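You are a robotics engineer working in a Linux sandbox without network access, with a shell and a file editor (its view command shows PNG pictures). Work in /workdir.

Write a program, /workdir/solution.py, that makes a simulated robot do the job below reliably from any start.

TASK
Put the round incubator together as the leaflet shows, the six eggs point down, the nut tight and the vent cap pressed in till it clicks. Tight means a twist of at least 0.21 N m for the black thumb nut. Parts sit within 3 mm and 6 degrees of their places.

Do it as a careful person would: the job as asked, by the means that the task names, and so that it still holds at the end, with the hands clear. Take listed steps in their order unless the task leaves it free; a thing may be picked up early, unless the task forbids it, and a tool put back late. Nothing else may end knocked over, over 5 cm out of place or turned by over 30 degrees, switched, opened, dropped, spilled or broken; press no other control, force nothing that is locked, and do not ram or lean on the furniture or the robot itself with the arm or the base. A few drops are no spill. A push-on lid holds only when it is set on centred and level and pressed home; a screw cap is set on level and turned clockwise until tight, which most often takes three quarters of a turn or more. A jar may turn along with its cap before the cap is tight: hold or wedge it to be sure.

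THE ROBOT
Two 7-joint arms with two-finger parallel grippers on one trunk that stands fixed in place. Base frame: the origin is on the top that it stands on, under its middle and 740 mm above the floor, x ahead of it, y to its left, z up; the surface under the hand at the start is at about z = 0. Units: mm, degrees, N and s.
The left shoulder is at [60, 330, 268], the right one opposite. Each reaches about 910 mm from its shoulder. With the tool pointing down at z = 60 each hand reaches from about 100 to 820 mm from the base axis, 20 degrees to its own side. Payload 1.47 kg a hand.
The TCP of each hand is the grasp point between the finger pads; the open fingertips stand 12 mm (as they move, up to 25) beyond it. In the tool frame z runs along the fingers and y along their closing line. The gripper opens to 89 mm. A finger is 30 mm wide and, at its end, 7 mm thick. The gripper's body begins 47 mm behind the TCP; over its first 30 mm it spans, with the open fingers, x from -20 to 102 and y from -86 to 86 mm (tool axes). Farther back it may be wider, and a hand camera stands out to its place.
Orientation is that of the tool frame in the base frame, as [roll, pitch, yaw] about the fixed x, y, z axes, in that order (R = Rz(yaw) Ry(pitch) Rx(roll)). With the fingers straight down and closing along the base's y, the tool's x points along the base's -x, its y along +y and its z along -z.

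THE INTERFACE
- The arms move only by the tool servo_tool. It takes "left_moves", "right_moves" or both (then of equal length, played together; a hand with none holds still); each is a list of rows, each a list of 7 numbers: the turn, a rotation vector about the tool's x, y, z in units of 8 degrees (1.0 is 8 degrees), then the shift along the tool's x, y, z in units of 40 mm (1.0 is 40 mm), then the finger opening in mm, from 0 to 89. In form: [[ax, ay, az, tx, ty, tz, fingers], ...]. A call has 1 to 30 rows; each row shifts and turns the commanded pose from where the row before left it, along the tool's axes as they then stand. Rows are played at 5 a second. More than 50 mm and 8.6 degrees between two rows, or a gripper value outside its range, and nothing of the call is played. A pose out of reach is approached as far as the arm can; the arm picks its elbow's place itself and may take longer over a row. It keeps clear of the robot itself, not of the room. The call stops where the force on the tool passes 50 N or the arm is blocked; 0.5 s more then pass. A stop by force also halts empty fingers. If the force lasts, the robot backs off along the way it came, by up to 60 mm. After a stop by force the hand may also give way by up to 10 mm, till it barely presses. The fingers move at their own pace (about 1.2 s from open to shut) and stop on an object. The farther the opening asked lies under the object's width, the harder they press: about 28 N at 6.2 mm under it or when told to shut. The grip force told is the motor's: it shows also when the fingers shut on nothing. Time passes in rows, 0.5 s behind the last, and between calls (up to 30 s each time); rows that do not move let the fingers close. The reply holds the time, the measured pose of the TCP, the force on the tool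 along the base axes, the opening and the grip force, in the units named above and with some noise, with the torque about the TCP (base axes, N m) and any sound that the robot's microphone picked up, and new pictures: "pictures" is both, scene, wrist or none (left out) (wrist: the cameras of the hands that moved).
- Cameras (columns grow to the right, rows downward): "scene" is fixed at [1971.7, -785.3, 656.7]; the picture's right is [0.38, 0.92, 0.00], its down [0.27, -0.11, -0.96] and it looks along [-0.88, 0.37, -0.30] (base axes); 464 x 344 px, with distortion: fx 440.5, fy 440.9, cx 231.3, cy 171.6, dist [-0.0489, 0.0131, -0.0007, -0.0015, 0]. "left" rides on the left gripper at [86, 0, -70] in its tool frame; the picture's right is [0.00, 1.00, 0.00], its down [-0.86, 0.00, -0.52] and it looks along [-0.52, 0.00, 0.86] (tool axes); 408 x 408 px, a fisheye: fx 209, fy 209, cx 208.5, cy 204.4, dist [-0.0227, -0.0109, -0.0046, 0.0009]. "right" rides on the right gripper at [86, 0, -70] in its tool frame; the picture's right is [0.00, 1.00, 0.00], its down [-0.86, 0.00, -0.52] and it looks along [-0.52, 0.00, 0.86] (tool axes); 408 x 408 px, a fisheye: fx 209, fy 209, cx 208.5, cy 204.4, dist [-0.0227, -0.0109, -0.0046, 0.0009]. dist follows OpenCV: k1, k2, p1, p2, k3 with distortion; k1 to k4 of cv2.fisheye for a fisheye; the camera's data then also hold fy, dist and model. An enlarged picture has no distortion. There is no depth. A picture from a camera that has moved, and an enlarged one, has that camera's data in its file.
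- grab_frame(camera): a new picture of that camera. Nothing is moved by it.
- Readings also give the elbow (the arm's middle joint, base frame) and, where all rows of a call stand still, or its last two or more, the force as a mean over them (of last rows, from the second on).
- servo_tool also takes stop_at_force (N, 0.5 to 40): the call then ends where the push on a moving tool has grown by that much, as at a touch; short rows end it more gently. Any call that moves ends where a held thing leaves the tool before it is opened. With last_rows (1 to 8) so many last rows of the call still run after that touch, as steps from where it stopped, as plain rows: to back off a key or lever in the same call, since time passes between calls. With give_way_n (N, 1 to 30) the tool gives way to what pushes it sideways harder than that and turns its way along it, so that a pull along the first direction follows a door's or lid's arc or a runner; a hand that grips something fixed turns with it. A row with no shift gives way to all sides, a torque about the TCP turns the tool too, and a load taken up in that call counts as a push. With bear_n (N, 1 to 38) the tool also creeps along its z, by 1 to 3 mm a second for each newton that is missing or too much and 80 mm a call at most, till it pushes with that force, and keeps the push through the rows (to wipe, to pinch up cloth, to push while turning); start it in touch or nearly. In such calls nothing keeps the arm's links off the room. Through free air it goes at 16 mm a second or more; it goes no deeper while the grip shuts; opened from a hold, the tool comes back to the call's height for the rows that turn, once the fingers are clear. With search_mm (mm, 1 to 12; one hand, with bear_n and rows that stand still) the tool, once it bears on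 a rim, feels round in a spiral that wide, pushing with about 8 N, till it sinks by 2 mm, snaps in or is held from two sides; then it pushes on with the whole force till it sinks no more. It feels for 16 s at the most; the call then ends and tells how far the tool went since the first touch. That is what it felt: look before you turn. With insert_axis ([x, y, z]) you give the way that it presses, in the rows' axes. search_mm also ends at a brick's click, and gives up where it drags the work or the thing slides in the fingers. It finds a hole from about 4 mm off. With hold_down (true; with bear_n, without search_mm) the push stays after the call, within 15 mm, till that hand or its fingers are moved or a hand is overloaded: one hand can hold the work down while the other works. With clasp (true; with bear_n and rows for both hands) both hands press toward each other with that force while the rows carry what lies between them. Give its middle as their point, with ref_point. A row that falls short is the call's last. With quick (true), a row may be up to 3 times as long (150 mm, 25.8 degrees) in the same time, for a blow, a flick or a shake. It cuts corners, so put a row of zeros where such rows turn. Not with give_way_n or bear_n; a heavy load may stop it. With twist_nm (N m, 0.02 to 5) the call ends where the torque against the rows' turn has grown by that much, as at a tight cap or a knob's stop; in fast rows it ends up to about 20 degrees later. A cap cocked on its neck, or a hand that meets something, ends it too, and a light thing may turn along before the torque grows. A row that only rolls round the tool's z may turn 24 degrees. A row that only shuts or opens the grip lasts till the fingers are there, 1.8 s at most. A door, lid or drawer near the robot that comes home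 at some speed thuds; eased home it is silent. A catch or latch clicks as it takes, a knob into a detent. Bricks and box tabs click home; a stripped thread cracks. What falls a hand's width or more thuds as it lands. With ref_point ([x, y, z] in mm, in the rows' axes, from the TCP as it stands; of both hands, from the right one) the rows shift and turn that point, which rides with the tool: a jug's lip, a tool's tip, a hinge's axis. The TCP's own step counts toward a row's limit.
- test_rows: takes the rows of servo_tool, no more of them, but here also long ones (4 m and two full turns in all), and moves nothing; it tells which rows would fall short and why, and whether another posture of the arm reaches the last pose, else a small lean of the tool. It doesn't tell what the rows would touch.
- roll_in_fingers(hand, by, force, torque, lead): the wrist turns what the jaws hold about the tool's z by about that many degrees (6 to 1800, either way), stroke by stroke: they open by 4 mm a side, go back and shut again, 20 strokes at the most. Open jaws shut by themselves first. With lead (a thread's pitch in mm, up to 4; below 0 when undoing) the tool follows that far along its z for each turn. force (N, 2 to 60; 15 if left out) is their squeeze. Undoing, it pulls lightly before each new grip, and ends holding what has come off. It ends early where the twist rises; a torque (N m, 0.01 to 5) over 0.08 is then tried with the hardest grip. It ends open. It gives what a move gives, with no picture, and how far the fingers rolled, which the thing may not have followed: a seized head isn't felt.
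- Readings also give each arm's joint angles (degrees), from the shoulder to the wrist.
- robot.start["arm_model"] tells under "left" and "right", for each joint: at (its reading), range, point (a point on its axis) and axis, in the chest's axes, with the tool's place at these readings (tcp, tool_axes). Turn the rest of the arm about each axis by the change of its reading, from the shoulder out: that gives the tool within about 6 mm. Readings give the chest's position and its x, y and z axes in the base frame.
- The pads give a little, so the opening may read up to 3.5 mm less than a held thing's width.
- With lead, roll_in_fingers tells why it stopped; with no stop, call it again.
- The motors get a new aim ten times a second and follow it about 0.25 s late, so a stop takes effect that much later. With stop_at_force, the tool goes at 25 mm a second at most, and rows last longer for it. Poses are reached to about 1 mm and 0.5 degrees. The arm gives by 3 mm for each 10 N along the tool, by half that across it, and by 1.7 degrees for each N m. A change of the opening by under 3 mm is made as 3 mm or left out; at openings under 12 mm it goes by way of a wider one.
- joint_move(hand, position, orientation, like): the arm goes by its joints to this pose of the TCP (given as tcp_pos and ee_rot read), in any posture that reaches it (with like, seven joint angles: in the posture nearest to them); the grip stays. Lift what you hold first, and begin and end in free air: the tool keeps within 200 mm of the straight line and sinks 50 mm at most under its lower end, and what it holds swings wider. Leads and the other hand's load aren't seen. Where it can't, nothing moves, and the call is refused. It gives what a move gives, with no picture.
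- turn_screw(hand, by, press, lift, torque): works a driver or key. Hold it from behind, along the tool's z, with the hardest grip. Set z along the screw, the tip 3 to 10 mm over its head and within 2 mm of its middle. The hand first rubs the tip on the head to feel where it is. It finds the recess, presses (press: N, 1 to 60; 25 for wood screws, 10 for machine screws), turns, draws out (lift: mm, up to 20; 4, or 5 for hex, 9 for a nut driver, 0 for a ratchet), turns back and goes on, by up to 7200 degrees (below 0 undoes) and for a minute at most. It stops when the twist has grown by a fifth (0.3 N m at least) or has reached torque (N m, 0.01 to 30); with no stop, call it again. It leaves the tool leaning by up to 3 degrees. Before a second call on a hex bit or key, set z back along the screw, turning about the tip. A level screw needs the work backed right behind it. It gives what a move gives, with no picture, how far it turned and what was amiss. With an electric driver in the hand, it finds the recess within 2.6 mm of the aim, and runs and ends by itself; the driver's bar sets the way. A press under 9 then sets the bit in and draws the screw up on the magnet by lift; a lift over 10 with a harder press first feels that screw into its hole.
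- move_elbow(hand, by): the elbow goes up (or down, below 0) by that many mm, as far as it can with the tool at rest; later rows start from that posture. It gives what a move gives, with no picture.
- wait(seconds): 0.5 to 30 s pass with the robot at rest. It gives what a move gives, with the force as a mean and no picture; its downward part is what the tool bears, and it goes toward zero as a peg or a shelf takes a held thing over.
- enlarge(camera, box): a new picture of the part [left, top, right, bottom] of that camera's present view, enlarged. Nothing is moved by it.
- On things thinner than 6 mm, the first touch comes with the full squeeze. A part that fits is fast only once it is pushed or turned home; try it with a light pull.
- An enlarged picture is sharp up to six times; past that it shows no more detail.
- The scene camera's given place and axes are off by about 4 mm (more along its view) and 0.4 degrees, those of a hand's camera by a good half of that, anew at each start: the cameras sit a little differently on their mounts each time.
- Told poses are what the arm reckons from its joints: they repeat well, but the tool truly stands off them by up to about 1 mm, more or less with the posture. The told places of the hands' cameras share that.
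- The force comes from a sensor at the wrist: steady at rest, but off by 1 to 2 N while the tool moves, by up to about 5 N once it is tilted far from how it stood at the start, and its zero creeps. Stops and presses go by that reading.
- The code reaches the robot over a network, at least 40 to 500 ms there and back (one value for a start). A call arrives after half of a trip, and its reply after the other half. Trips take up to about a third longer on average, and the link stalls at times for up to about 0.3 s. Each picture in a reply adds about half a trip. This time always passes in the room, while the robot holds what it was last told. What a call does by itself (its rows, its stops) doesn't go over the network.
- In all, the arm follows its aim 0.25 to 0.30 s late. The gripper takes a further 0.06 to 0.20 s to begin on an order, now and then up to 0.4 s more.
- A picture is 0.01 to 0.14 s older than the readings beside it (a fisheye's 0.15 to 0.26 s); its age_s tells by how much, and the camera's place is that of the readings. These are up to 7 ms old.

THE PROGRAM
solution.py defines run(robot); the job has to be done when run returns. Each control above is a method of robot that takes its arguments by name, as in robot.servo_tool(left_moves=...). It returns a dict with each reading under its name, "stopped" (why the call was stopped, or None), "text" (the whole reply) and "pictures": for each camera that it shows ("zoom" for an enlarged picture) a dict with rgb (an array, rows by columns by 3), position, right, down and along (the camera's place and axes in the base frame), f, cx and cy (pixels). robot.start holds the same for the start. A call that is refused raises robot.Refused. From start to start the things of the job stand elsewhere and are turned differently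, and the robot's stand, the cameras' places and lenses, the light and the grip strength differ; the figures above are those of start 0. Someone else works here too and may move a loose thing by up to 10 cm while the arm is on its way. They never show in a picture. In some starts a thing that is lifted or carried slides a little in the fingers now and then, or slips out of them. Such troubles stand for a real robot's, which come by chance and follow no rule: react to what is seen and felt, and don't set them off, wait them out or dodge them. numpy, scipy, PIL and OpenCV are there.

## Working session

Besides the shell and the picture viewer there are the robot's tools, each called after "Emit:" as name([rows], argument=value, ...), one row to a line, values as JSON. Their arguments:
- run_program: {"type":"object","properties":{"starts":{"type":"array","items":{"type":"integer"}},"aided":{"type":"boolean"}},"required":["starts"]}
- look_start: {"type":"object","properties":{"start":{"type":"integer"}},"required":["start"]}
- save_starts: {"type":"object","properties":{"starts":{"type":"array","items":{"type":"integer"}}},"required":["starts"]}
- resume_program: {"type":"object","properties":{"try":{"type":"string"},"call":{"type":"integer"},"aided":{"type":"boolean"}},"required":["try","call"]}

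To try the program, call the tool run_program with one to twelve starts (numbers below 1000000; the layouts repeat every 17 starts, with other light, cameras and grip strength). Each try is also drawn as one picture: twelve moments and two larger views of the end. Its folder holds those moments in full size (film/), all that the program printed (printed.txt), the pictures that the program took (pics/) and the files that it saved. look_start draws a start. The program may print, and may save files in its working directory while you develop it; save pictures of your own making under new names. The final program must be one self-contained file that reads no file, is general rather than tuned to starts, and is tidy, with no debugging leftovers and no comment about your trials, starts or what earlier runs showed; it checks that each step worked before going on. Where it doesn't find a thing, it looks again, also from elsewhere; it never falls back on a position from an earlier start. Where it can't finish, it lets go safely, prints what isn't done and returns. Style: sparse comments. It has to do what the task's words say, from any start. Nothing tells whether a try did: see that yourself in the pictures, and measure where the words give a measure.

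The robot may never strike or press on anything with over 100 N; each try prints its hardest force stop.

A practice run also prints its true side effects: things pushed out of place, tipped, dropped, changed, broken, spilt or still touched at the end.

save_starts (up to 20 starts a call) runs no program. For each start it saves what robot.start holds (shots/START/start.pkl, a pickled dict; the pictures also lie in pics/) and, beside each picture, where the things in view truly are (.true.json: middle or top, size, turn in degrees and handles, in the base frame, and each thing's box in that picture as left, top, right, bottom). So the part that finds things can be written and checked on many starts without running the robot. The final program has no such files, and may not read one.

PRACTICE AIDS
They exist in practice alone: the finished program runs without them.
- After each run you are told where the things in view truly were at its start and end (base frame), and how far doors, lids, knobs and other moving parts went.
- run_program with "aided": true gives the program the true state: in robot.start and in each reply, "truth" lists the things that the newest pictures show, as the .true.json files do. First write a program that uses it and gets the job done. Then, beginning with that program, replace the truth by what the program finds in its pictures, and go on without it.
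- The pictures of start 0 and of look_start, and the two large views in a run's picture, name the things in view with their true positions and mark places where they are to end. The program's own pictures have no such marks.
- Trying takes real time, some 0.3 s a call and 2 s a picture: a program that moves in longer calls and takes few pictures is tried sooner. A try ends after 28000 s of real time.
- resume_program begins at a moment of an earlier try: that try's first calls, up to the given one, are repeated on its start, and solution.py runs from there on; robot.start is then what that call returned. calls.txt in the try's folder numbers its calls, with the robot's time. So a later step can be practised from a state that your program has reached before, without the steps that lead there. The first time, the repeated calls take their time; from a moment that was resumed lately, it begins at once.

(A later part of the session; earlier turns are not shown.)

```bash
cd /workdir; sed -n 184,260p runs/074_start1016/log.txt | cut -c1-330; cat dev/dbg.py | head -150
```

```text
 823.1 #404   propped 3 egg 0.86 [456.3  77.8  46. ] tilt 1.1 yaw 47.8
 823.1 #404   propped 3 egg 0.89 [430.2  25.   46. ] tilt 0.9 yaw 2.8
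 823.1 #404 PLAN dome right [257.1 -80.5   0. ] tilt 0.0 yaw 0.0 lean 0 heading 45 -> [487.5  28.   48. ] tilt 0.0 yaw 2.8 final
 837.4 #410   examine 1 dome 0.93 [256.6 -81.6   0. ] tilt 0.0 yaw 0.0 moved [-0.5  -1.12  0.  ]
 842.2 #413   measure dome [0.89 0.89] [256.  -81.6   0. ] tilt 0.0 yaw 0.0 moved [-0.61 -0.05  0.  ]
 844.7 #414   take True 46.8 27.7
 848.8 #415     servo_tool {} stopped: stopped in row 18 (right hand): the held thing left the tool heard: None
 848.8 #415       truth hatching egg [457.0, 77.0, 74.0] tilt 17 yaw 40.0
 848.8 #415       truth clear dome [271.0, -142.0, 59.0] tilt 175 yaw 79.0
 848.8 #415 !! mount the right hand did not get through: stopped in row 18 (right hand): the held thing left the tool; the commanded pose is now the measured one
 850.3 #416       truth clear dome [219.0, -174.0, 49.0] tilt 176 yaw 89.0
 853.0 #417       truth clear dome [216.0, -172.0, 48.0] tilt 180 yaw 89.0
 870.4 #431   any_way dome 0.43 from [ 319.9  -111.61  115.  ] middle [ 322.84 -111.28  110.88] [377.2 -80.8  53. ] tilt 47.1 yaw -21.2
 870.4 #431   find_near dome 219.5 False [471.5  24.1 123.4] tilt 0.1 yaw 2.6 propped
 870.4 #432   glimpse dome False [471.5  24.1 123.4] tilt 0.1 yaw 2.6
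 919.1 #471 stock [('base', [487.0, 28.0], 0), ('carousel', [487.0, 28.0], 0), ('pot', [444.0, -0.0], 0), ('pot', [485.0, 80.0], 0), ('pot', [534.0, 4.0], 0), ('egg', [461.0, -24.0], 0), ('egg', [545.0, 31.0], 0), ('egg', [430.0, 25.0], 0), ('egg', [456.0, 77.0], 0), ('egg', [514.0, 80.0], 0), ('egg', [519.0, -21.0], 0), ('nut',
 919.1 #471   find_again dome [471.5  24.1 123.4] tilt 0.1 yaw 2.6
 919.1 #471 !! no plan []
 964.8 #509 stock [('base', [487.0, 28.0], 0), ('carousel', [487.0, 28.0], 0), ('pot', [444.0, -0.0], 0), ('pot', [485.0, 80.0], 0), ('pot', [534.0, 4.0], 0), ('egg', [461.0, -24.0], 0), ('egg', [545.0, 31.0], 0), ('egg', [430.0, 25.0], 0), ('egg', [456.0, 77.0], 0), ('egg', [514.0, 80.0], 0), ('egg', [519.0, -21.0], 0), ('nut',
 986.7 #523   any_way dome 0.53 from [ 327.9  -111.61  109.  ] middle [ 324.13 -111.66  112.93] [369.4 -84.4  46.4] tilt 38.5 yaw -13.4
 986.7 #523   find_near dome 219.5 False [487.5  28.    0. ] tilt 0.0 yaw 92.8 
 986.7 #523 !! no plan []
1035.2 #561 stock [('base', [487.0, 28.0], 0), ('carousel', [487.0, 28.0], 0), ('pot', [444.0, -0.0], 0), ('pot', [485.0, 80.0], 0), ('pot', [534.0, 4.0], 0), ('egg', [461.0, -24.0], 0), ('egg', [545.0, 31.0], 0), ('egg', [430.0, 25.0], 0), ('egg', [456.0, 77.0], 0), ('egg', [514.0, 80.0], 0), ('egg', [519.0, -21.0], 0), ('nut',
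1058.0 #575   any_way dome 0.51 from [ 327.9  -111.61  109.  ] middle [ 331.21 -111.97  101.54] [367.9 -93.3  27.1] tilt 28.9 yaw -6.6
1058.0 #575   find_near dome 219.5 False [487.5  28.    0. ] tilt 0.0 yaw 92.8 
1058.0 #575 STAND 587 [ 506.7 -313.7    0.5] tilt 1.0 yaw 179.9 ('right', array([ -0.,  53., 265.]), 53, '[ 446.7 -273.7    0. ] tilt 0.0 yaw 179.9')
1077.6 #582       truth leaflet [506.0, -316.0, 133.0] tilt 0 yaw 180.0
1081.5 #583       truth clear dome [162.0, -132.0, 48.0] tilt 180 yaw 86.0
1081.5 #583       truth leaflet [446.0, -273.0, 150.0] tilt 1 yaw 180.0
1083.9 #584     servo_tool {'stop_at_force': 3} stopped: stopped in row 9 (right hand): touch heard: None
1083.9 #584       truth leaflet [446.0, -273.0, 133.0] tilt 0 yaw 180.0
1129.7 #625 stock [('base', [487.0, 28.0], 0), ('carousel', [487.0, 28.0], 0), ('pot', [444.0, -0.0], 0), ('pot', [485.0, 80.0], 0), ('pot', [534.0, 4.0], 0), ('egg', [461.0, -24.0], 0), ('egg', [545.0, 31.0], 0), ('egg', [430.0, 25.0], 0), ('egg', [456.0, 77.0], 0), ('egg', [514.0, 80.0], 0), ('egg', [519.0, -21.0], 0), ('nut',
1129.7 #625 !! no plan []
1180.4 #663 stock [('base', [487.0, 28.0], 0), ('carousel', [487.0, 28.0], 0), ('pot', [444.0, -0.0], 0), ('pot', [485.0, 80.0], 0), ('pot', [534.0, 4.0], 0), ('egg', [461.0, -24.0], 0), ('egg', [545.0, 31.0], 0), ('egg', [430.0, 25.0], 0), ('egg', [456.0, 77.0], 0), ('egg', [514.0, 80.0], 0), ('egg', [519.0, -21.0], 0), ('nut',
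1203.1 #677   any_way dome 0.46 from [275.9  -27.61 121.  ] middle [270.46 -24.65 107.76] [297.4  12.7  36.3] tilt 32.8 yaw -8.8
1203.1 #677   find_near dome 219.5 False [487.5  28.    0. ] tilt 0.0 yaw 92.8 
1203.1 #677 !! no plan []
1254.2 #715 stock [('base', [487.0, 28.0], 0), ('carousel', [487.0, 28.0], 0), ('pot', [444.0, -0.0], 0), ('pot', [485.0, 80.0], 0), ('pot', [534.0, 4.0], 0), ('egg', [461.0, -24.0], 0), ('egg', [545.0, 31.0], 0), ('egg', [430.0, 25.0], 0), ('egg', [456.0, 77.0], 0), ('egg', [514.0, 80.0], 0), ('egg', [519.0, -21.0], 0), ('nut',
1276.5 #729   any_way dome 0.44 from [275.9  -27.61 121.  ] middle [270.27 -25.   107.85] [296.2  13.5  36.6] tilt 33.1 yaw -8.6
1276.5 #729   find_near dome 219.5 False [487.5  28.    0. ] tilt 0.0 yaw 92.8 
1276.5 #729 STAND 49 [ 447.8 -271.7    0.6] tilt 1.0 yaw 179.7 ('right', array([ -0.,  53., 265.]), 53, '[ 506.7 -313.7    0. ] tilt 0.0 yaw 179.9')
1299.7 #737       truth leaflet [506.0, -313.0, 150.0] tilt 1 yaw 180.0
1302.1 #738     servo_tool {'stop_at_force': 3} stopped: stopped in row 8 (right hand): touch heard: None
1350.4 #779 stock [('base', [487.0, 28.0], 0), ('carousel', [487.0, 28.0], 0), ('pot', [444.0, -0.0], 0), ('pot', [485.0, 80.0], 0), ('pot', [534.0, 4.0], 0), ('egg', [461.0, -24.0], 0), ('egg', [545.0, 31.0], 0), ('egg', [430.0, 25.0], 0), ('egg', [456.0, 77.0], 0), ('egg', [514.0, 80.0], 0), ('egg', [519.0, -21.0], 0), ('nut',
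1357.5 #780 END real 1946


# ---- practice-only logging
import pickle as _pk, time as _time, traceback as _tb
np.set_printoptions(precision=2, suppress=True, linewidth=220, legacy='1.25')
_LOG = open('log.txt', 'w'); _S = dict(n=0, truth={}, t=0, pic=0)
def _log(*a): print(f"{_S['t']:6.1f} #{_S['n']}", *a, file=_LOG, flush=True)
def _ps(m): return f"{m[:3,3].round(1)} tilt {tilt_of(m):.1f} yaw {bearing(m[:,0]):.1f}"
def _wrap(cls, name, after):
    old = getattr(cls, name)
    def new(self, *a, **k):
        try: r = old(self, *a, **k)
        except Trouble as e:
            if not hasattr(e, 'logged'): _log('!!', name, e)
            e.logged = 1; raise
        after(self, r, *a, **k); return r
    setattr(cls, name, new)
def _call(self, r, control, **k):
    _S['n'] += 1; _S['t'] = r.get('t', _S['t'])
    if r.get('stopped') or r.get('heard'): _log('   ', control, {x: y for x, y in k.items() if 'moves' not in x}, 'stopped:', str(r.get('stopped')).split('; the commanded')[0].replace('the force on the tool changed by as much as was asked', 'touch'), 'heard:', r.get('heard'))
    if 'fall short' in r.get('text', ''): _log('    test', r['text'][:200])
    for cam, p in (r.get('pictures') or {}).items():
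        _S['pic'] += 1
        d = dict(p, hand=k.get('camera'), name=f"{_S['n']:04d}", state={x: y for x, y in self.readings.items() if x not in ('pictures', 'text', 'arm_model')})
        _pk.dump(d, open(f"p{_S['n']:04d}.pkl", 'wb'))
    for t in r.get('truth') or ():
        seen = _S['truth'].setdefault(t['name'], [])
        key = (np.array(t['centre']), t['tilt'])
        if not any(norm(key[0] - c) < 2.5 and abs(key[1] - a) < 2 for c, a in seen):
            if _S['pic'] > 12: _log('      truth', t['name'], t['centre'], 'tilt', t['tilt'], 'yaw', t['yaw'])
            seen.append(key)
_wrap(Rig, 'call', _call)
_fit = fit
def fit(thing, pictures, *a, **k):
    m = _fit(thing, pictures, *a, **k); _S['met'] = m; _S.setdefault('mets', []).append(m); return m
_examine = Bench.examine
def _ex(s, thing, pictures):
    before = thing.pose; m = _examine(s, thing, pictures)
    if len(pictures) < 7: _log('  examine', len(pictures), thing.name, round(m, 2), _ps(thing.pose), 'moved', (thing.pose - before)[:3, 3])
    return m
Bench.examine = _ex
_any = match_any_way
def match_any_way(thing, pictures):
    before = thing.middle; m = _any(thing, pictures); _log('  any_way', thing.name, round(m, 2), 'from', before, 'middle', thing.middle, _ps(thing.pose)); return m
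_wrap(Bench, 'book', lambda s, r, t: _log('  book', t.name, t.seat is not None))
_wrap(Bench, 'find_base', lambda s, r, *a: _log('  find_base', r, _ps(s.base.pose)))
_wrap(Bench, 'glimpse', lambda s, r, t, *a: _log('  glimpse', t.name, r, _ps(t.pose)))
def _fob(s, t, pictures, centre, reach):
    _pk.dump(dict(name=t.name, pose=t.pose, centre=centre, reach=reach, views=len(pictures), things=[(x.name, x.pose, x.seat) for x in s.things]), open(f"b{_S['n']:04d}.pkl", 'wb'))
    r = _fob0(s, t, pictures, centre, reach); _log('  find_near', t.name, reach, r, _ps(t.pose), 'propped' * bool(t.propped)); return r
_fob0 = Bench.find_near; Bench.find_near = _fob
_wrap(Bench, 'take_stock', lambda s, r, *a: _log('stock', [(t.name, t.pose[:2, 3].round().tolist(), round(tilt_of(t.pose))) for t in s.things], s.stand and _ps(s.stand.pose)))
_wrap(Bench, 'plan', lambda s, p, *a: _log('!! no plan', [(t.name, t.middle) for t in a[0]]) if not p else _log('PLAN', p.thing.name, p.hand, _ps(p.thing.pose), 'lean', round(float(lean_of(p.thing.pose @ p.grasp))), 'heading', round(heading_of(p.thing.pose @ p.grasp)), '->', _ps(p.goal), 'final' if p.final else 'relay'))
_wrap(Job, 'calibrate', lambda s, r, h: _log('calibrate', h, np.array(_S['mets'][-3:]), s.rig.eyes[h].mount, _ps(s.bench.base.pose)))
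_wrap(Job, 'take', lambda s, r, p: _log('  take', r, s.rig.width(p.hand), s.rig.read(p.hand, 'grip_force')))
_me = Job.measure
def _measure(s, hand, thing, *a, **k):
    _S['mets'] = []
    try: r = _me(s, hand, thing, *a, **k)
    except Trouble: _log('  measure FAILED', thing.name, np.array(_S['mets'])); raise
    _log('  measure', thing.name, np.array(_S['mets']), _ps(r), 'moved', (r - thing.pose)[:3, 3]); return r
Job.measure = _measure
_hold = Job.check_hold
def _check_hold(s):
    hand, thing = s.load; before = s.held; _S['mets'] = []
    try: _hold(s)
    finally: _log('  hold', np.array(_S['mets']), np.r_[apply(s.held, thing.kind.middle) - apply(before, thing.kind.middle), rotation_vector(s.held @ inverse(before))], 'width', s.rig.width(hand))
Job.check_hold = _check_hold
_wrap(Job, 'lower', lambda s, r, g, *a: _log('  lower', (s.rig.tool(s.load[0]) @ s.held - g)[:3, 3], s.rig.read(s.load[0], 'wrist_force')))
#_wrap(Job, 'feel_in', lambda s, r, g, *a: _log('  feel_in', (s.rig.tool(s.load[0]) @ s.held - g)[:3, 3], s.rig.read(s.load[0], 'wrist_force')))
_wrap(Job, 'tighten', lambda s, r, *a: _log('  tighten', r))
_wrap(Job, 'press_home', lambda s, r, *a: _log('  pressed'))
_wrap(Job, 'find_again', lambda s, r, h, t: _log('  find_again', t.name, _ps(t.pose)))
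_psm = plan_stand_move
def plan_stand_move(b, g):
    p = _psm(b, g); _log('STAND', len(g), _ps(b.stand.pose), p and (p.hand, p.grasp[:3, 3], round(float(lean_of(b.stand.pose @ p.grasp))), _ps(p.goal))); return p
_wrap(Job, 'move_stand', lambda *a: 0)
_wrap(Job, 'mount', lambda *a: 0)
_wrap(Job, 'recover', lambda *a: 0)
_wrap(Bench, 'plan_onward', lambda s, p, *a: _log('  ONWARD', _ps(p.goal), 'final' if p.final else 'relay'))
_cu = Job.close_up
def _close_up(s, hand, thing, *a):
    p = _cu(s, hand, thing, *a)
    _pk.dump(dict(name=thing.name, pose=thing.pose, why='/'.join(f.name for f in _tb.extract_stack()[-6:-1] if f.name[0] != '_' and f.name != 'new'), things=[(t.name, t.pose, t.seat) for t in s.bench.things], mount=s.rig.eyes[hand].mount, stand=s.bench.stand and s.bench.stand.pose), open(f"c{_S['n']:04d}.pkl", 'wb'))
    return p
Job.close_up = _close_up
_run = run
def run(robot):
    _pk.dump(dict(robot.start), open('start.pkl', 'wb'))
    t0 = _time.time()
    try: _run(robot)
    except Exception: _log(_tb.format_exc()); print(_tb.format_exc()[-300:])
    _log('END real', round(_time.time() - t0))
_wrap(Bench, 'refine', lambda s, r, *a: _log('refined', [(t.name, t.pose[:2, 3].round().tolist(), round(tilt_of(t.pose))) for t in s.things], s.stand and _ps(s.stand.pose)))

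_wrap(Job, 'twist_firmly', lambda s, r, *a: (_log('  twist', r), print('twist', round(r, 2))))
_pp = plan_push
def plan_push(b, t):
    p = _pp(b, t); _log('PUSH', t.name, t.middle, p and (p.hand, apply(p.goal, t.kind.middle))); return p
_wrap(Job, 'push', lambda *a: 0)
_wrap(Job, 'draw_back', lambda s, r: _log('  draw_back', r))
_mp = match_propped
def match_propped(t, P):
    m = _mp(t, P); _log('  propped', len(P), t.name, round(m, 2), _ps(t.pose)); return m
```

```bash
cd /workdir; cat dev/t30.py; echo ------; cat dev/a19.py; echo -----; cat dev/a30.py; echo ----; cat dev/build.sh dev/lg.sh dev/sm.sh dev/fin.py; ls runs/074_start1016 | head -20; ls runs/074_start1016/p04[3-7]*
```

```text
# survey regression: scores of true and false candidates
from rp import *
import time,os
class FR: pass
def truths(R,ns):
    L=[]
    for n in ns[::-1]:
        for t in R.truth(n):
            if t['name'] in SHORT and not any(u['name']==t['name'] and norm(np.subtract(u['centre'],t['centre']))<15 for u in L): L.append(t)
    return L
for d in sys.argv[1:]:
    d=os.path.basename(d.rstrip('/'))
    try: R=Run(d)
    except Exception as e: print(d,'skip',e); continue
    if len(R.nums)<12: continue
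    P=[R.pic(n) for n in R.nums[:12]]
    if not all(p.wide for p in P): continue
    for e in R.eyes.values(): e.mount=np.zeros(6)
    TR=truths(R,R.nums[:12])
    if not TR: continue
    b=Bench(None); rec=[]
    import lib
    _sp,_ma=lib.spots,lib.match
    def spots(name,*a,**k):
        r=_sp(name,*a,**k); rec.append([name,r,[]]); return r
    def match(t,*a,**k):
        m=_ma(t,*a,**k); rec[-1][2].append((m,t.pose[:2,3].copy())); return m
    lib.spots,lib.match=spots,match; t0=time.time(); b.take_stock(P); dt=time.time()-t0; lib.spots,lib.match=_sp,_ma
    out=[]
    for name,r,ms in rec:
        good,bad=[],[]
        for (sc,pl),(m,p) in zip(r,ms):
            ok=any(SHORT[t['name']]==name and norm(p-t['centre'][:2])<16 for t in TR)
            (good if ok else bad).append((sc+m,sc,m))
        good.sort(reverse=True); good=good[:COUNTS[name]]
        s=f"{name[:3]} {len(good)}"+('!!' if len(good)<COUNTS[name] else '')
        if good: s+=' %.2f+%.2f'%min(good)[1:]
        if bad: s+=' / %.2f+%.2f'%max(bad)[1:]+('!!' if good and max(bad)[0]>min(good)[0]-.2 else '')
        out.append(s)
    print(d,f'{dt:.0f}s',' | '.join(out),flush=True)
------
from a6 import *
import time
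def bench_at(R,n):
    c=ctx(R,max(int(f[-8:-4]) for f in glob.glob(R.d+'/c[0-9]*.pkl') if int(f[-8:-4])<=n))
    b=Bench(None); b.things=c['things']; b.table=Table([R.pic(k) for k in R.nums[:12]]); b.stand=c['stand'] is not None and Thing('stand',c['stand']) or None
    return b
if __name__=='__main__':
  items=[]
  for d,name,n,cen,reach in (('062_start195','nut',236,(203,105),60),('062_start195','nut',279,(203,105),60),('062_start195','nut',300,(203,85),60),('062_start197','dome',451,(495,49),230),('062_start197','dome',474,(495,49),230),('062_start197','dome',533,(495,49),230)):
    R=Run(d); b=bench_at(R,n); ns=[k for k in R.nums if k<=n][-6:]; P=[R.pic(k) for k in ns]
    t=b.named(name)[0]; t0=time.time(); r=b.find_near(t,P,cen,reach)
    print(d,n,ns,r,t.middle,t.pose[:3,3],round(tilt_of(t.pose),1),t.propped,[(x['centre'],x['tilt']) for x in R.truth(n,name)],round(time.time()-t0,1))
-----
from a19 import *
class FakeRig:
    def __init__(s,st): s.arms={h:Arm(st['arm_model'][h],st) for h in HANDS}
def planning_bench(d,n):
    R=Run(d); b=bench_at(R,n); b.rig=FakeRig(pickle.load(open(R.d+'/start.pkl','rb'))); return b
if __name__=='__main__':
    b=planning_bench('063_start308',602); t=b.named('nut')[0]; print(t.pose[:3,3],t.stance)
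    goals,ex=b.goals(t,'tip over'); tools=grips(t); arm=b.rig.arms['left']; ob=b.obstacles('left',t)
    cr=crowding(b.obstacles('left'),t.kind.opening,tools,backward)
    for lean in sorted(set(np.round(lean_of(tools)*np.sign(tools[:,2,0]+1e-9)))):
        idx=[i for i in range(len(tools)) if abs(lean_of(tools[i])*np.sign(tools[i,2,0]+1e-9)-lean)<1]
        ok=[i for i in idx if np.isfinite(cr[i]) and np.isfinite(strain(arm,tools[i:i+1])[0])]
        hg=[len(handy_goals(arm,ob,t,tools[i],goals,ex)) for i in ok]
        print(lean,len(idx),len(ok),hg)
        if ok:
            ends=goals@inverse(t.pose)@tools[ok[0]]; e=[x for x in ends if lean_of(x)<70 and abs(x[2,1])<.2]
            if e: print('   ends',len(e),lean_of(e[0]),e[0][2,0],ob.tool_room(gripper_balls(t.kind.release),np.array(e)).max())
----
#!/bin/bash
# usage: build.sh [extra files]  -> solution.py
cd /workdir; cat src/[1-9]*.py "$@" > solution.py
#!/bin/bash
# usage: lg.sh run from to  -> condensed log
awk -v a=${2:-0} -v b=${3:-99999} '{n=substr($2,2)+0} n>=a && n<=b' /workdir/runs/$1/log.txt | grep -v "touch heard: None" | sed -E 's/^ *[0-9.]+ //; s/stock \[.*/stock/; s/refined \[.*/refined/; s/  +/ /g; s/yaw [-0-9.]+ ?//g; s/; the commanded pose.*//' | cut -c1-${W:-170}
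#!/bin/bash
# condensed summary of runs: troubles, relays, final tilts
for d in "$@"; do echo "== $d"; dev/lg.sh $(basename $d) | grep -E "!!|relay|STAND|PUSH|FAILED|find_again|END" | cut -c1-170; done
# last true state of each part relative to the base axis, from the pictures' truth
import sys,glob,pickle,numpy as np
for d in sys.argv[1:]:
    last={}
    fs=sorted(glob.glob(d+'/p[0-9]*.pkl'))
    for f in fs[::-1]:
        T=pickle.load(open(f,'rb'))['state'].get('truth') or []
        for t in T:
            L=last.setdefault(t['name'],[])
            n={'hatching egg':6,'water pot':3}.get(t['name'],1)
            if len(L)<n and not any(np.linalg.norm(np.subtract(t['centre'],x['centre']))<15 for x in L): L.append(t)
    print(d,{k:[(int(x['centre'][2]),x['tilt']) for x in v] for k,v in last.items() if k not in('hatching egg holder','round incubator base')}, 'leaflet',[(x['centre'],x['yaw']) for x in last.get('leaflet',[])])
b0431.pkl
b0523.pkl
b0575.pkl
b0677.pkl
b0729.pkl
c0075.pkl
c0078.pkl
c0081.pkl
c0082.pkl
c0089.pkl
c0095.pkl
c0098.pkl
c0101.pkl
c0102.pkl
c0111.pkl
c0117.pkl
c0120.pkl
c0123.pkl
c0136.pkl
c0139.pkl
runs/074_start1016/p0430.pkl
runs/074_start1016/p0431.pkl
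runs/074_start1016/p0432.pkl
runs/074_start1016/p0437.pkl
runs/074_start1016/p0440.pkl
runs/074_start1016/p0443.pkl
runs/074_start1016/p0446.pkl
runs/074_start1016/p0449.pkl
runs/074_start1016/p0452.pkl
runs/074_start1016/p0456.pkl
runs/074_start1016/p0459.pkl
runs/074_start1016/p0462.pkl
runs/074_start1016/p0465.pkl
runs/074_start1016/p0468.pkl
runs/074_start1016/p0471.pkl
runs/074_start1016/p0475.pkl
runs/074_start1016/p0478.pkl
```

```bash
cd /workdir; cat src/20_shapes.py src/30_world.py src/40_pictures.py
```

```text
# ---------------------------------------------------------------- the parts

@dataclass
class Kind:
    colour: str
    outline: list                   # (radius, height) of the coloured body of revolution
    rims: list                      # (radius, height, x, y) of sharp circles, seen from below only at height 0
    solids: list                    # (x, y, inner radius, outer radius, bottom, top, rounding)
    width: float = 0                # where it is gripped
    opening: float = 0
    squeeze: float = 6
    tips: tuple = (0, 0)            # height of the fingertips on it in an upright and in a leaning grasp
    lead: float = 8                 # how far over its seat it meets its guide
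    sag: float = 14                 # room that is left under it in case it slides in the fingers
    turns: int = 0                  # how many of its turns look alike; 0 for all
    lies: tuple = ()                # the tilts at which it can lie on its side

    @property
    def middle(self):
        heights = [z for _, z in self.outline] or [0]
        return np.array([0, 0, (min(heights) + max(heights)) / 2])

    @property
    def radius(self):
        return max((r for r, _ in self.outline), default=0)

    @property
    def extent(self):
        return max(solid[3] for solid in self.solids)

    @property
    def release(self):
        return (self.width + self.opening) / 2

    def resting(self, turned, x=0.0, y=0.0):
        """The pose in which it rests on the table, turned as given and with its middle over a place."""
        tilt = np.radians(tilt_of(turned) if self.lies else 0)
        height = max(r * np.sin(tilt) + (self.middle[2] - z) * np.cos(tilt) for r, z in self.outline + [(0, 0)])
        return pose(turned[:3, :3], (x, y, height)) @ shift(*-self.middle)


RINGS = [polar(52, a)[:2] for a in (0, 120, 240)]
CUPS = [polar(58, a)[:2] for a in range(0, 360, 60)]
WELLS = list(product((-66, 0, 66), (-33, 33)))
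EGG = [(20.94 * np.sin(t) * (1 + 0.13 * np.cos(t)), max(0, 26.3 + 28.7 * np.cos(t)))
       for t in np.linspace(0.05, 2.83, 19)]

KINDS = {
    "base": Kind("teal", [(100.3, 0), (100.3, 56)],
                 [(95.85, 54.4, 0, 0), (18.8, 41.2, 0, 0)] + [(26.15, 21.5, *c) for c in RINGS],
                 [(0, 0, 0, 100, 0, 14, 0), (0, 0, 89, 100, 0, 48, 0), (0, 0, 95, 100, 0, 56, 0),
                  (0, 0, 0, 19, 0, 42, 0), (0, 0, 0, 7, 0, 70, 0), (0, 0, 0, 3, 70, 92, 0)]
                 + [(*c, 22, 26, 0, 21.5, 0) for c in RINGS] + [(102, y, 0, 16, 0, 46, 0) for y in (-24, 0, 24)],
                 turns=3),
    "pot": Kind("blue", [(19.4, 0), (21.08, 1.2), (21.08, 25)], [(21.08, 25, 0, 0), (18, 25, 0, 0)],
                [(0, 0, 0, 21, 0, 25, 0)], width=42, opening=60, tips=(11, 4), lies=(90,)),
    "carousel": Kind("orange", [(85.1, 0), (85.1, 4)],
                     [(15.2, 34, 0, 0)] + [(r, 26, *c) for c in CUPS for r in (21.1, 25.8)],
                     [(0, 0, 0, 85, 0, 4, 0), (0, 0, 0, 15, 0, 34, 0)]
                     + [(*c, 20, 25.7, 20, 26, 0) for c in CUPS] + [(*c, 0, 20, 0, 20, 0) for c in CUPS],
                     width=30, opening=37.5, squeeze=7, tips=(18, 18), lead=28, turns=6),
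    "nut": Kind("black", [(10.4, 0), (15.3, 7.8), (15.3, 16.5), (13.6, 18)],
                [(3.3, 18, 0, 0), (3.3, 0, 0, 0), (10.4, 0, 0, 0)],
                [(0, 0, 0, 10.4, 0, 7, 0), (0, 0, 0, 15.6, 7, 18, 0)],
                width=30.4, opening=48, tips=(5, 3), lead=10, lies=(90, 47)),
    "egg": Kind("egg", EGG, [], [(0, 0, 0, 21, 9, 55, 21), (0, 0, 0, 14, 0, 28, 14)],
                width=41.5, opening=60, tips=(24, 17.2), lead=12, sag=6, lies=(84, 99)),
    "dome": Kind("teal", [(24.1, 75), (24.1, 95)], [(24.1, 95, 0, 0), (17.05, 95, 0, 0), (15.55, 93.5, 0, 0)],
                 [(0, 0, 0, 94.5, 0, 48, 0), (0, 0, 0, 94.5, 5, 75, 35), (0, 0, 15.4, 24, 72, 95, 0)],
                 width=48, opening=66, squeeze=8, tips=(77.5, 77)),
    "cap": Kind("red", [(13.8, 0), (15, 1.5), (20.05, 10), (20.05, 24), (18, 26)], [(20.05, 24, 0, 0)],
                [(0, 0, 0, 15, 0, 10, 0), (0, 0, 0, 20, 10, 26, 0)], width=40, opening=58, tips=(12.5, 6), lies=(90,)),
    "holder": Kind("pale", [], [(r, 26, *c) for c in WELLS for r in (21.1, 25.8)],
                   [(*c, 19, 26, 0, 26, 0) for c in WELLS]),
}
SEATS = {
    "pot": [shift(*c, 13.5) for c in RINGS],
    "carousel": [shift(z=42) @ turn(z=30)],
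    "nut": [shift(z=82)],
    "egg": [shift(*polar(58, angle, 46)) for angle in range(30, 360, 60)],
    "dome": [shift(z=48)],
    "cap": [shift(z=135)],
}
GUIDES = {"pot": "base", "carousel": "base", "nut": "carousel", "egg": "carousel", "dome": "carousel", "cap": "dome"}
COUNTS = {"base": 1, "carousel": 1, "dome": 1, "pot": 3, "cap": 1, "egg": 6, "nut": 1}

# The leaflet's stand, seen from the side as (y, z): the front edge, the board's top and the foot's rear edge.
STAND = np.array([(-96.5, 1.5), (53, 265), (96.5, 1.5)])
STAND_HALF_WIDTH = 210
STAND_OPENING = 56


@dataclass(eq=False)
class Thing:
    name: str
    pose: np.ndarray
    seat: np.ndarray = None                         # its pose in the base's frame, once it is mounted
    refused: list = field(default_factory=list)     # tool poses that did not work where it lies now

    @property
    def kind(self):
        return KINDS[self.name]

    @property
    def middle(self):
        return apply(self.pose, self.kind.middle)

    @property
    def stance(self):
        tilt = tilt_of(self.pose)
        return "upright" if tilt < 30 or not self.kind.lies else "lying" if tilt < 150 else "upside down"

    @property
    def opening(self):
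        """How far the fingers open to take it; there is less room inside the base."""
        return self.kind.release if self.propped and self.middle[2] > 40 else self.kind.opening

    @property
    def propped(self):
        """Whether it could not rest like this on the bare table."""
        return (self.pose[2, 3] > self.kind.resting(self.pose)[2, 3] + 3
                or min(abs(tilt_of(self.pose) - tilt) for tilt in (0, 180, *self.kind.lies)) > 8)


# ---------------------------------------------------------------- the robot

def fingertip(opening):
    """How far the fingertips stand beyond the TCP."""
    return np.sqrt(55 ** 2 - (35.5 - (89 - opening) / 2) ** 2) - 30


def gripper_balls(opening):
    """Balls (x, y, z, radius) that fill the gripper, in the tool frame."""
    tip, half = fingertip(opening), opening / 2
    side = [(x, half + 3.5, tip - z, 3.5) for x in (-12, -4, 4, 12) for z in (3.5, 11, 20, 33)]
    side += [(x, half + 8, tip - z, 5) for x in (-4, 4) for z in (16, 27)]
    side += [(0, half + 13, tip - 44, 14), (0, half + 26, tip - 61, 15), (0, half / 2 + 32, tip / 2 - 76, 16),
             (4, 26, -72, 26), (3, 24, -98, 32), (0, 14, -124, 38)]
    side += [(x, y, -53, 8) for x in (-13, 22) for y in (14, 42)] + [(-50, 12, z, 7) for z in (-76, -103)]
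    middle = [(0, 0, -75, 28), (-40, 0, -90, 17), (0, 0, -150, 44), (88, 0, -72, 22), (58, 0, -100, 12)]
    return np.array(side + [(x, -y, z, r) for x, y, z, r in side] + middle, float)


def carried_balls(thing, grasp, sag):
    """Balls that fill a thing that hangs by sag under its place, in the frame of the tool that holds it at grasp."""
    balls = []
    for x, y, _, outer, bottom, top, rounding in thing.kind.solids:
        radius = max(rounding, min(outer, top - bottom, 12) / 2)
        ring = polar(outer - radius, np.arange(0, 360, max(12, 500 / outer) if outer > radius else 360))
        balls += [(*(p + (x, y, bottom + radius)), radius) for p in ring]
    balls = np.array(balls)
    return np.c_[apply(inverse(thing.pose @ grasp) @ upward(thing.pose, -sag), balls[:, :3]), balls[:, 3]]


MAST = np.array([(0, 0, 0, 48, 0, 46, 0)] + [(x, 0, 0, 32, 40, 112, 0) for x in (15, -30, -75)]
                + [(x, y, 0, 20, 85, 120, 0) for x in (30, 58) for y in (-14, 14)]
                + [(-15 - 0.27 * (z - 100), 0, 0, 24, z - 24, z + 24, 24) for z in range(125, 800, 35)], float)


class Arm:
    """Kinematics of one arm."""

    def __init__(self, model, start):
        chest = pose(np.array(start["chest axes"]).T, start["chest position"])
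        self.rest = np.array(model["at"], float)
        self.limits = np.array(model["range"], float)
        self.points = apply(chest, model["point"])
        self.axes = np.array(model["axis"]) @ chest[:3, :3].T
        self.axes /= norm(self.axes)[:, None]
        self.tool = chest @ pose(Rotation.from_matrix(np.array(model["tool_axes"]).T).as_matrix(), model["tcp"])
        self.shoulder, self.sense = self.points[0], np.sign(self.axes[0, 2])    # the arms are mirror images
        self.column = np.array([(*self.shoulder[:2], 0, 64, 0, 14, 0), (*self.shoulder[:2], 0, 50, 0, 200, 0),
                                (*self.shoulder[:2], 0, 75, 190, 340, 50)])

    def forward(self, joints):
        """The joints' points and axes, and the tool's pose."""
        rotation, offset = np.eye(3), np.zeros(3)
        points, axes = np.empty((7, 3)), np.empty((7, 3))
        for i, angle in enumerate(np.radians(joints - self.rest)):
            points[i], axes[i] = rotation @ self.points[i] + offset, rotation @ self.axes[i]
            rotation = rotation @ cv2.Rodrigues(self.axes[i] * angle)[0]
            offset = points[i] - rotation @ self.points[i]
        return points, axes, pose(rotation, offset) @ self.tool

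    def solve(self, target, joints, free=1.0, steps=12):
        """The nearest joint angles that reach the pose, or None."""
        for _ in range(steps):
            points, axes, tool = self.forward(joints)
            twist = cv2.Rodrigues(target[:3, :3] @ tool[:3, :3].T)[0].ravel()
            error = np.r_[target[:3, 3] - tool[:3, 3], 300 * twist]
            if norm(error) < 0.5:
                inside = (joints > self.limits[:, 0] + 8) & (joints < self.limits[:, 1] - 8)
                return joints if inside.all() and 26 < joints[3] < 171 else None
            jacobian = np.vstack([np.cross(axes, tool[:3, 3] - points).T, 300 * axes.T]) * free
            change = np.degrees(jacobian.T @ np.linalg.solve(jacobian @ jacobian.T + 25 * np.eye(6), error))
            joints = joints + change * min(1, 20 / np.abs(change).max())
        return None

    def posture(self, target, swivel=0.0):
        """Joint angles for the pose with the elbow up, swung aside by swivel."""
        wrist = apply(target, (0, 0, -247)) - self.shoulder
        if norm(wrist) > 730:
            return None
        roll = wrapped(bearing(wrist) - heading_of(target))
        guess = np.array([bearing(wrist) * self.sense - swivel, 20, swivel, 90, 0, 65, roll * self.sense])
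        return self.solve(target, guess, np.array([1, 1, 0, 1, 1, 1, 1]), 30)

    def follow(self, joints, path):
        """The joint angles along a finely spaced path, or None."""
        passed = []
        for target in path:
            joints = self.solve(target, joints)
            if joints is None:
                return None
            passed.append(joints)
        return passed

    def link_balls(self, joints):
        """Balls that fill the links, from the wrist back to the shoulder."""
        points, axes, _ = self.forward(joints)
        shoulder, elbow, wrist, flange = points[[0, 3, 4, 6]]
        up = axes[4] * np.sign(axes[4] @ (elbow - wrist))
        back = axes[6] * np.sign(axes[6] @ (wrist - flange))
        aside = axes * self.sense
        balls = [(*(flange + back * d), 46) for d in (35, 85)] + [(*wrist, 60)]
        balls += [(*(wrist + up * d - aside[5] * out), 44) for d, out in ((0, 58), (55, 62), (110, 58), (160, 36))]
        balls += [(*(wrist + up * d), 50) for d in (180, 240)] + [(*elbow, 85), (*(elbow - aside[3] * 70), 62)]
        balls += [(*(points[2] + (shoulder - points[2]) * s), 65) for s in (0.1, 0.35, 0.6, 0.85)]
        balls += [(*(shoulder + (points[2] - shoulder) * s + aside[1] * out), 62) for s, out in ((0.35, 60), (0, 75))]
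        return np.array(balls)


# ---------------------------------------------------------------- the room

def solid_distances(solids, points):
    """Distance of each point from each upright ring with rounded edges."""
    x, y, inner, outer, bottom, top, rounding = solids.T.astype(np.float32)
    points = points.astype(np.float32)[..., None]
    radial = np.hypot(points[..., 0, :] - x, points[..., 1, :] - y)
    across = np.maximum(radial - outer + rounding, np.where(inner > 0, inner - radial, -np.inf))
    along = np.maximum(points[..., 2, :] - top, bottom - points[..., 2, :]) + rounding
    return np.hypot(np.maximum(across, 0), np.maximum(along, 0)) + np.minimum(np.maximum(across, along), 0) - rounding


def stand_distances(stand, points):
    """Distance of each point from the leaflet's board, its foot and the struts between them."""
    local = apply(inverse(stand), points)
    front, top, rear = STAND
    corners = [(front, top), (front, rear), (front + 0.65 * (top - front), rear)]
    distances = []
    for (a, b), half_width in zip(corners, (STAND_HALF_WIDTH, STAND_HALF_WIDTH, 130)):
        share = np.clip((local[..., 1:] - a) @ (b - a) / norm(b - a) ** 2, 0, 1)
        across = norm(local[..., 1:] - a - share[..., None] * (b - a))
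        distances.append(np.hypot(across, np.maximum(np.abs(local[..., 0]) - half_width, 0)))
    return np.min(distances, 0) - 2


def solids_of(thing):
    solids = np.array(thing.kind.solids, float)
    centres = apply(thing.pose, np.c_[solids[:, :2], solids[:, 4:6].mean(1)])
    half = (solids[:, 5] - solids[:, 4]) / 2
    if tilt_of(thing.pose) > 20:
        half = solids[:, 3] = np.maximum(half, solids[:, 3])
    return np.c_[centres[:, :2], solids[:, 2:4], centres[:, 2] - half, centres[:, 2] + half, solids[:, 6]]


def balls_as_solids(balls):
    x, y, z, radius = balls.T
    return np.c_[x, y, 0 * x, radius, z - radius, z + radius, radius]


def placed(balls, tool):
    """Balls in the tool frame, carried to one pose or to several."""
    centres = apply(np.asarray(tool), balls[:, :3])
    return np.concatenate([centres, np.broadcast_to(balls[:, 3:], centres.shape[:-1] + (1,))], -1)


class Obstacles:
    """What one hand has to keep clear of."""

    def __init__(self, things, stand, fixed, own):
        self.level = np.vstack([fixed] + [solids_of(t) for t in things if tilt_of(t.pose) < 5])
        self.tilted = [(inverse(t.pose), np.array(t.kind.solids)) for t in things if tilt_of(t.pose) >= 5]
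        self.stand, self.own = stand, own

    def room(self, balls, own=True, table=True):
        """The free space around each ball."""
        points = balls[..., :3]
        low, high = points.reshape(-1, 3).min(0) - 140, points.reshape(-1, 3).max(0) + 140
        solids = np.vstack([self.level] + [self.own] * own)
        near = (np.abs(solids[:, :2] - (low + high)[:2] / 2) < (high - low)[:2] / 2 + solids[:, 3:4]).all(1)
        solids = solids[near & (solids[:, 5] > low[2])]
        room = np.minimum(points[..., 0] + 190, 200)
        if table:
            room = np.minimum(room, points[..., 2])
        if len(solids):
            room = np.minimum(room, solid_distances(solids, points).min(-1))
        for frame, shape in self.tilted:
            room = np.minimum(room, solid_distances(shape, apply(frame, points)).min(-1))
        if self.stand is not None:
            room = np.minimum(room, stand_distances(self.stand, points) - 4)
        return room - balls[..., 3]

    def tool_room(self, balls, tools):
        """The free space around the balls of a tool at each of its poses."""
        return self.room(placed(balls, tools)).min(-1)

    def arm_room(self, arm, postures):
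        balls = np.array([arm.link_balls(joints) for joints in postures])
        return min(self.room(balls, own=False).min(), self.room(balls[:, :4]).min())


# ---------------------------------------------------------------- pictures

WOOD = np.array([0.30, -0.31])      # the table's log(red / green) and log(blue / green) in neutral light


@dataclass
class Eye:
    """What has been learnt about one camera."""
    mount: np.ndarray = field(default_factory=lambda: np.zeros(6))
    casts: list = field(default_factory=list)


def ramp(value, none, full):
    return np.clip((value - none) / (full - none), 0, 1)


class Lens:
    """Where a camera stands and how it projects."""

    def __init__(self, data, eye, tool):
        self.data, self.eye, self.tool = data, eye, tool
        self.told = pose(np.array([data["right"], data["down"], data["along"]]).T, data["position"])

    def frame(self, mount=None):
        mount = self.eye.mount if mount is None else mount
        return nudged(self.told, (np.reshape(mount, (2, 3)) @ self.tool[:3, :3].T).ravel())

    def project(self, points, mount=None):
        data = self.data
        x, y, z = np.moveaxis(apply(inverse(self.frame(mount)), points), -1, 0)
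        off_axis = np.maximum(np.hypot(x, y), 1e-6)
        angle = np.arctan2(off_axis, z)
        if data.get("model") == "fisheye":
            angle = np.minimum(angle, 1.4)
            radius = angle * np.polyval([*data["dist"][::-1], 1], angle ** 2)
        else:
            radius = np.tan(np.minimum(angle, 1.2))
            if data.get("dist") is not None:
                radius = radius * np.polyval([*data["dist"][1::-1], 1], np.minimum(radius, 1) ** 2)
        scale = radius / off_axis
        return np.stack([data["cx"] + data["f"] * x * scale, data["cy"] + data.get("fy", data["f"]) * y * scale], -1)

    def scale(self, points):
        """Pixels to the millimetre."""
        return self.data["f"] / norm(points - self.told[:3, 3])


class Picture(Lens):
    def __init__(self, data, eye, tool):
        super().__init__(data, eye, tool)
        rgb = data["rgb"].astype(np.float32)
        self.wide = data.get("dist") is not None
        self.image = cv2.GaussianBlur(rgb, (0, 0), 0.8)
        red, green, blue = cv2.split(np.log(cv2.GaussianBlur(rgb, (0, 0), 1.0 if self.wide else 1.8) + 4))
        self.chroma, self.light = np.dstack([red - green, blue - green]), green
        self.clear = np.ones(green.shape, np.uint8)
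        if data.get("model") == "fisheye":
            rows, columns = np.indices(green.shape)
            self.clear[np.hypot(columns - data["cx"], rows - data["cy"]) > 218] = 0
        self.shares, self.slopes = {}, {}
        self.blockers = ()          # solids that may stand between the camera and what is looked for

    def hide(self, points, margin=0):
        """Marks the picture of a convex body as not to be used."""
        ahead = points[apply(inverse(self.told), points)[:, 2] > 5]
        if len(ahead) > 2:
            hull = cv2.convexHull(np.round(self.project(ahead)).astype(np.int32))
            cv2.fillConvexPoly(self.clear, hull, 0)
            cv2.polylines(self.clear, [hull], True, 0, 1 + 2 * int(margin * self.scale(ahead).mean()))

    def hide_balls(self, balls):
        for ball in balls[norm(balls[:, :3] - self.told[:3, 3]) > balls[:, 3] + 5]:
            self.hide(ball[:3] + ball[3] * SPHERE)

    def hide_gripper(self, tool, opening):
        tip, half = fingertip(opening), opening / 2
        for side in (-1, 1):
            for x, y, z in ((15, 7.5, (0, 22, 45)), (8, 13.5, (11, 25, 45))):
                self.hide(apply(tool, list(product((-x, x), (side * half, side * (half + y)), tip - np.array(z)))), 1.2)
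        self.hide_balls(placed(gripper_balls(opening), tool)[gripper_balls(opening)[:, 3] > 6])
        self.hide(apply(tool, list(product((0, 22), np.linspace(-42, 42, 7), (-47, -58, -70)))), 1)

    def hide_solids(self, solids):
        for x, y, _, radius, bottom, top, _ in solids:
            self.hide(np.vstack([polar(radius, np.arange(0, 360, 30), z) + (x, y, 0) for z in (bottom, top)]))

    def without(self, stand):
        """The same picture with the leaflet's stand hidden."""
        other = copy(self)
        other.clear = self.clear.copy()
        across = np.linspace(-STAND_HALF_WIDTH, STAND_HALF_WIDTH, 7)
        for end, sides in product(STAND[1:], zip(across, across[1:])) if stand else ():
            other.hide(apply(stand.pose, [(x, *yz) for x in sides for yz in np.linspace(STAND[0], end, 5)]), 3)
        return other

    def sample(self, image, pixels):
        rows = pixels.astype(np.float32).reshape((-1,) + pixels.shape[-2:])
        values = cv2.remap(image.astype(np.float32, copy=False), rows, None, cv2.INTER_LINEAR)
        return values.reshape(pixels.shape[:-1] + image.shape[2:])

    def edge_strength(self, pixels, normals, colour=None, spread=1):
        """How sharply the picture, or its share of a colour, changes along the normals; 0 where it is hidden."""
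        if (colour, spread) not in self.slopes:
            image = self.image if colour is None else 100 * cv2.GaussianBlur(self.share(colour), (0, 0), 1.2)[..., None]
            down, right = np.gradient(image, axis=(0, 1))
            slopes = np.dstack([(right * right).sum(2), 2 * (right * down).sum(2), (down * down).sum(2)])
            self.slopes[colour, spread] = cv2.blur(slopes, (spread, spread))
        slopes = self.sample(self.slopes[colour, spread] * self.clear[..., None], pixels)
        x, y = normals[..., 0], normals[..., 1]
        return np.sqrt(np.abs(slopes[..., 0] * x * x + slopes[..., 1] * x * y + slopes[..., 2] * y * y))

    def learn_cast(self):
        """Notes how the table's colour comes out in this camera."""
        pixels = self.project(plane((100, -300), (800, 300), 10, 0))
        chroma = self.sample(self.chroma, pixels)[self.sample(self.clear, pixels) > 0]
        wood = chroma[norm(chroma - WOOD) < 0.2]
        if len(wood) > 400:
            self.eye.casts.append(np.median(wood, 0) - WOOD)

    def share(self, colour):
        """How well each pixel fits a colour, from 0 to 1."""
        if colour not in self.shares:
            u, v = np.moveaxis(self.chroma - (np.median(self.eye.casts, 0) if self.eye.casts else 0), -1, 0)
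            wood = ramp(u, 0.11, 0.17) * ramp(v, -0.08, -0.15) * ramp(v, -0.6, -0.5) * ramp(u + v, 0.24, 0.16)
            lit = self.light[(wood > 0.5) & (self.clear > 0)]
            light = self.light - (np.median(lit) if len(lit) > 500 else 4.5)
            neutral = ramp(np.abs(u), 0.18, 0.1) * ramp(np.abs(v + 0.04), 0.26, 0.18)
            self.shares = {name: share.astype(np.float32) for name, share in {
                "wood": wood,
                "table": wood * ramp(u, 0.19, 0.24),
                "ground": np.maximum(wood, ramp(u, -0.04, -0.1) * ramp(v, -0.25, -0.35) * ramp(v - u, 0, -0.1)),
                "blue": ramp(v - 0.3 * u, 0.1, 0.22) * ramp(u, 0, -0.1) * ramp(v, 0.04, 0.12),
                "teal": ramp(u, -0.16, -0.32) * ramp(v, 0.12, 0.04) * ramp(v - u, 0, 0.12),
                "orange": ramp(v, -0.46, -0.62) * ramp(u, 0.2, 0.3),
                "red": ramp(u + v, 0.16, 0.32) * ramp(u, 0.2, 0.3),
                "egg": ramp(u, -0.04, -0.11) * ramp(u, -0.36, -0.28) * ramp(np.abs(v + 0.02), 0.2, 0.13)
                * ramp(light, -0.35, -0.1),
                "black": ramp(u - v, 0.4, 0.2) * ramp(np.abs(u), 0.25, 0.15) * ramp(v, 0.25, 0.15)
                * ramp(light, 0.25, 0),
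                "pale": neutral * ramp(light, -0.5, -0.2),
            }.items()}
        return self.shares[colour]


SPHERE = np.vstack([polar(np.cos(e), np.arange(0, 360, 45), np.sin(e)) for e in np.linspace(-1.2, 1.2, 5)])


def plane(low, high, step, z):
    x, y = np.meshgrid(np.arange(low[0], high[0], step), np.arange(low[1], high[1], step), indexing="ij")
    return np.dstack([x, y, np.full(x.shape, z)]).astype(float)


def disc(radius):
    size = np.arange(-np.ceil(radius), np.ceil(radius) + 1)
    return ramp(np.hypot(*np.meshgrid(size, size)), radius + 0.5, radius - 0.5).astype(np.float32)


def band(inner, outer):
    kernel = disc(outer)
    if inner > 0:
        kernel -= np.pad(disc(inner), (len(kernel) - len(disc(inner))) // 2)
    return kernel / kernel.sum()
```

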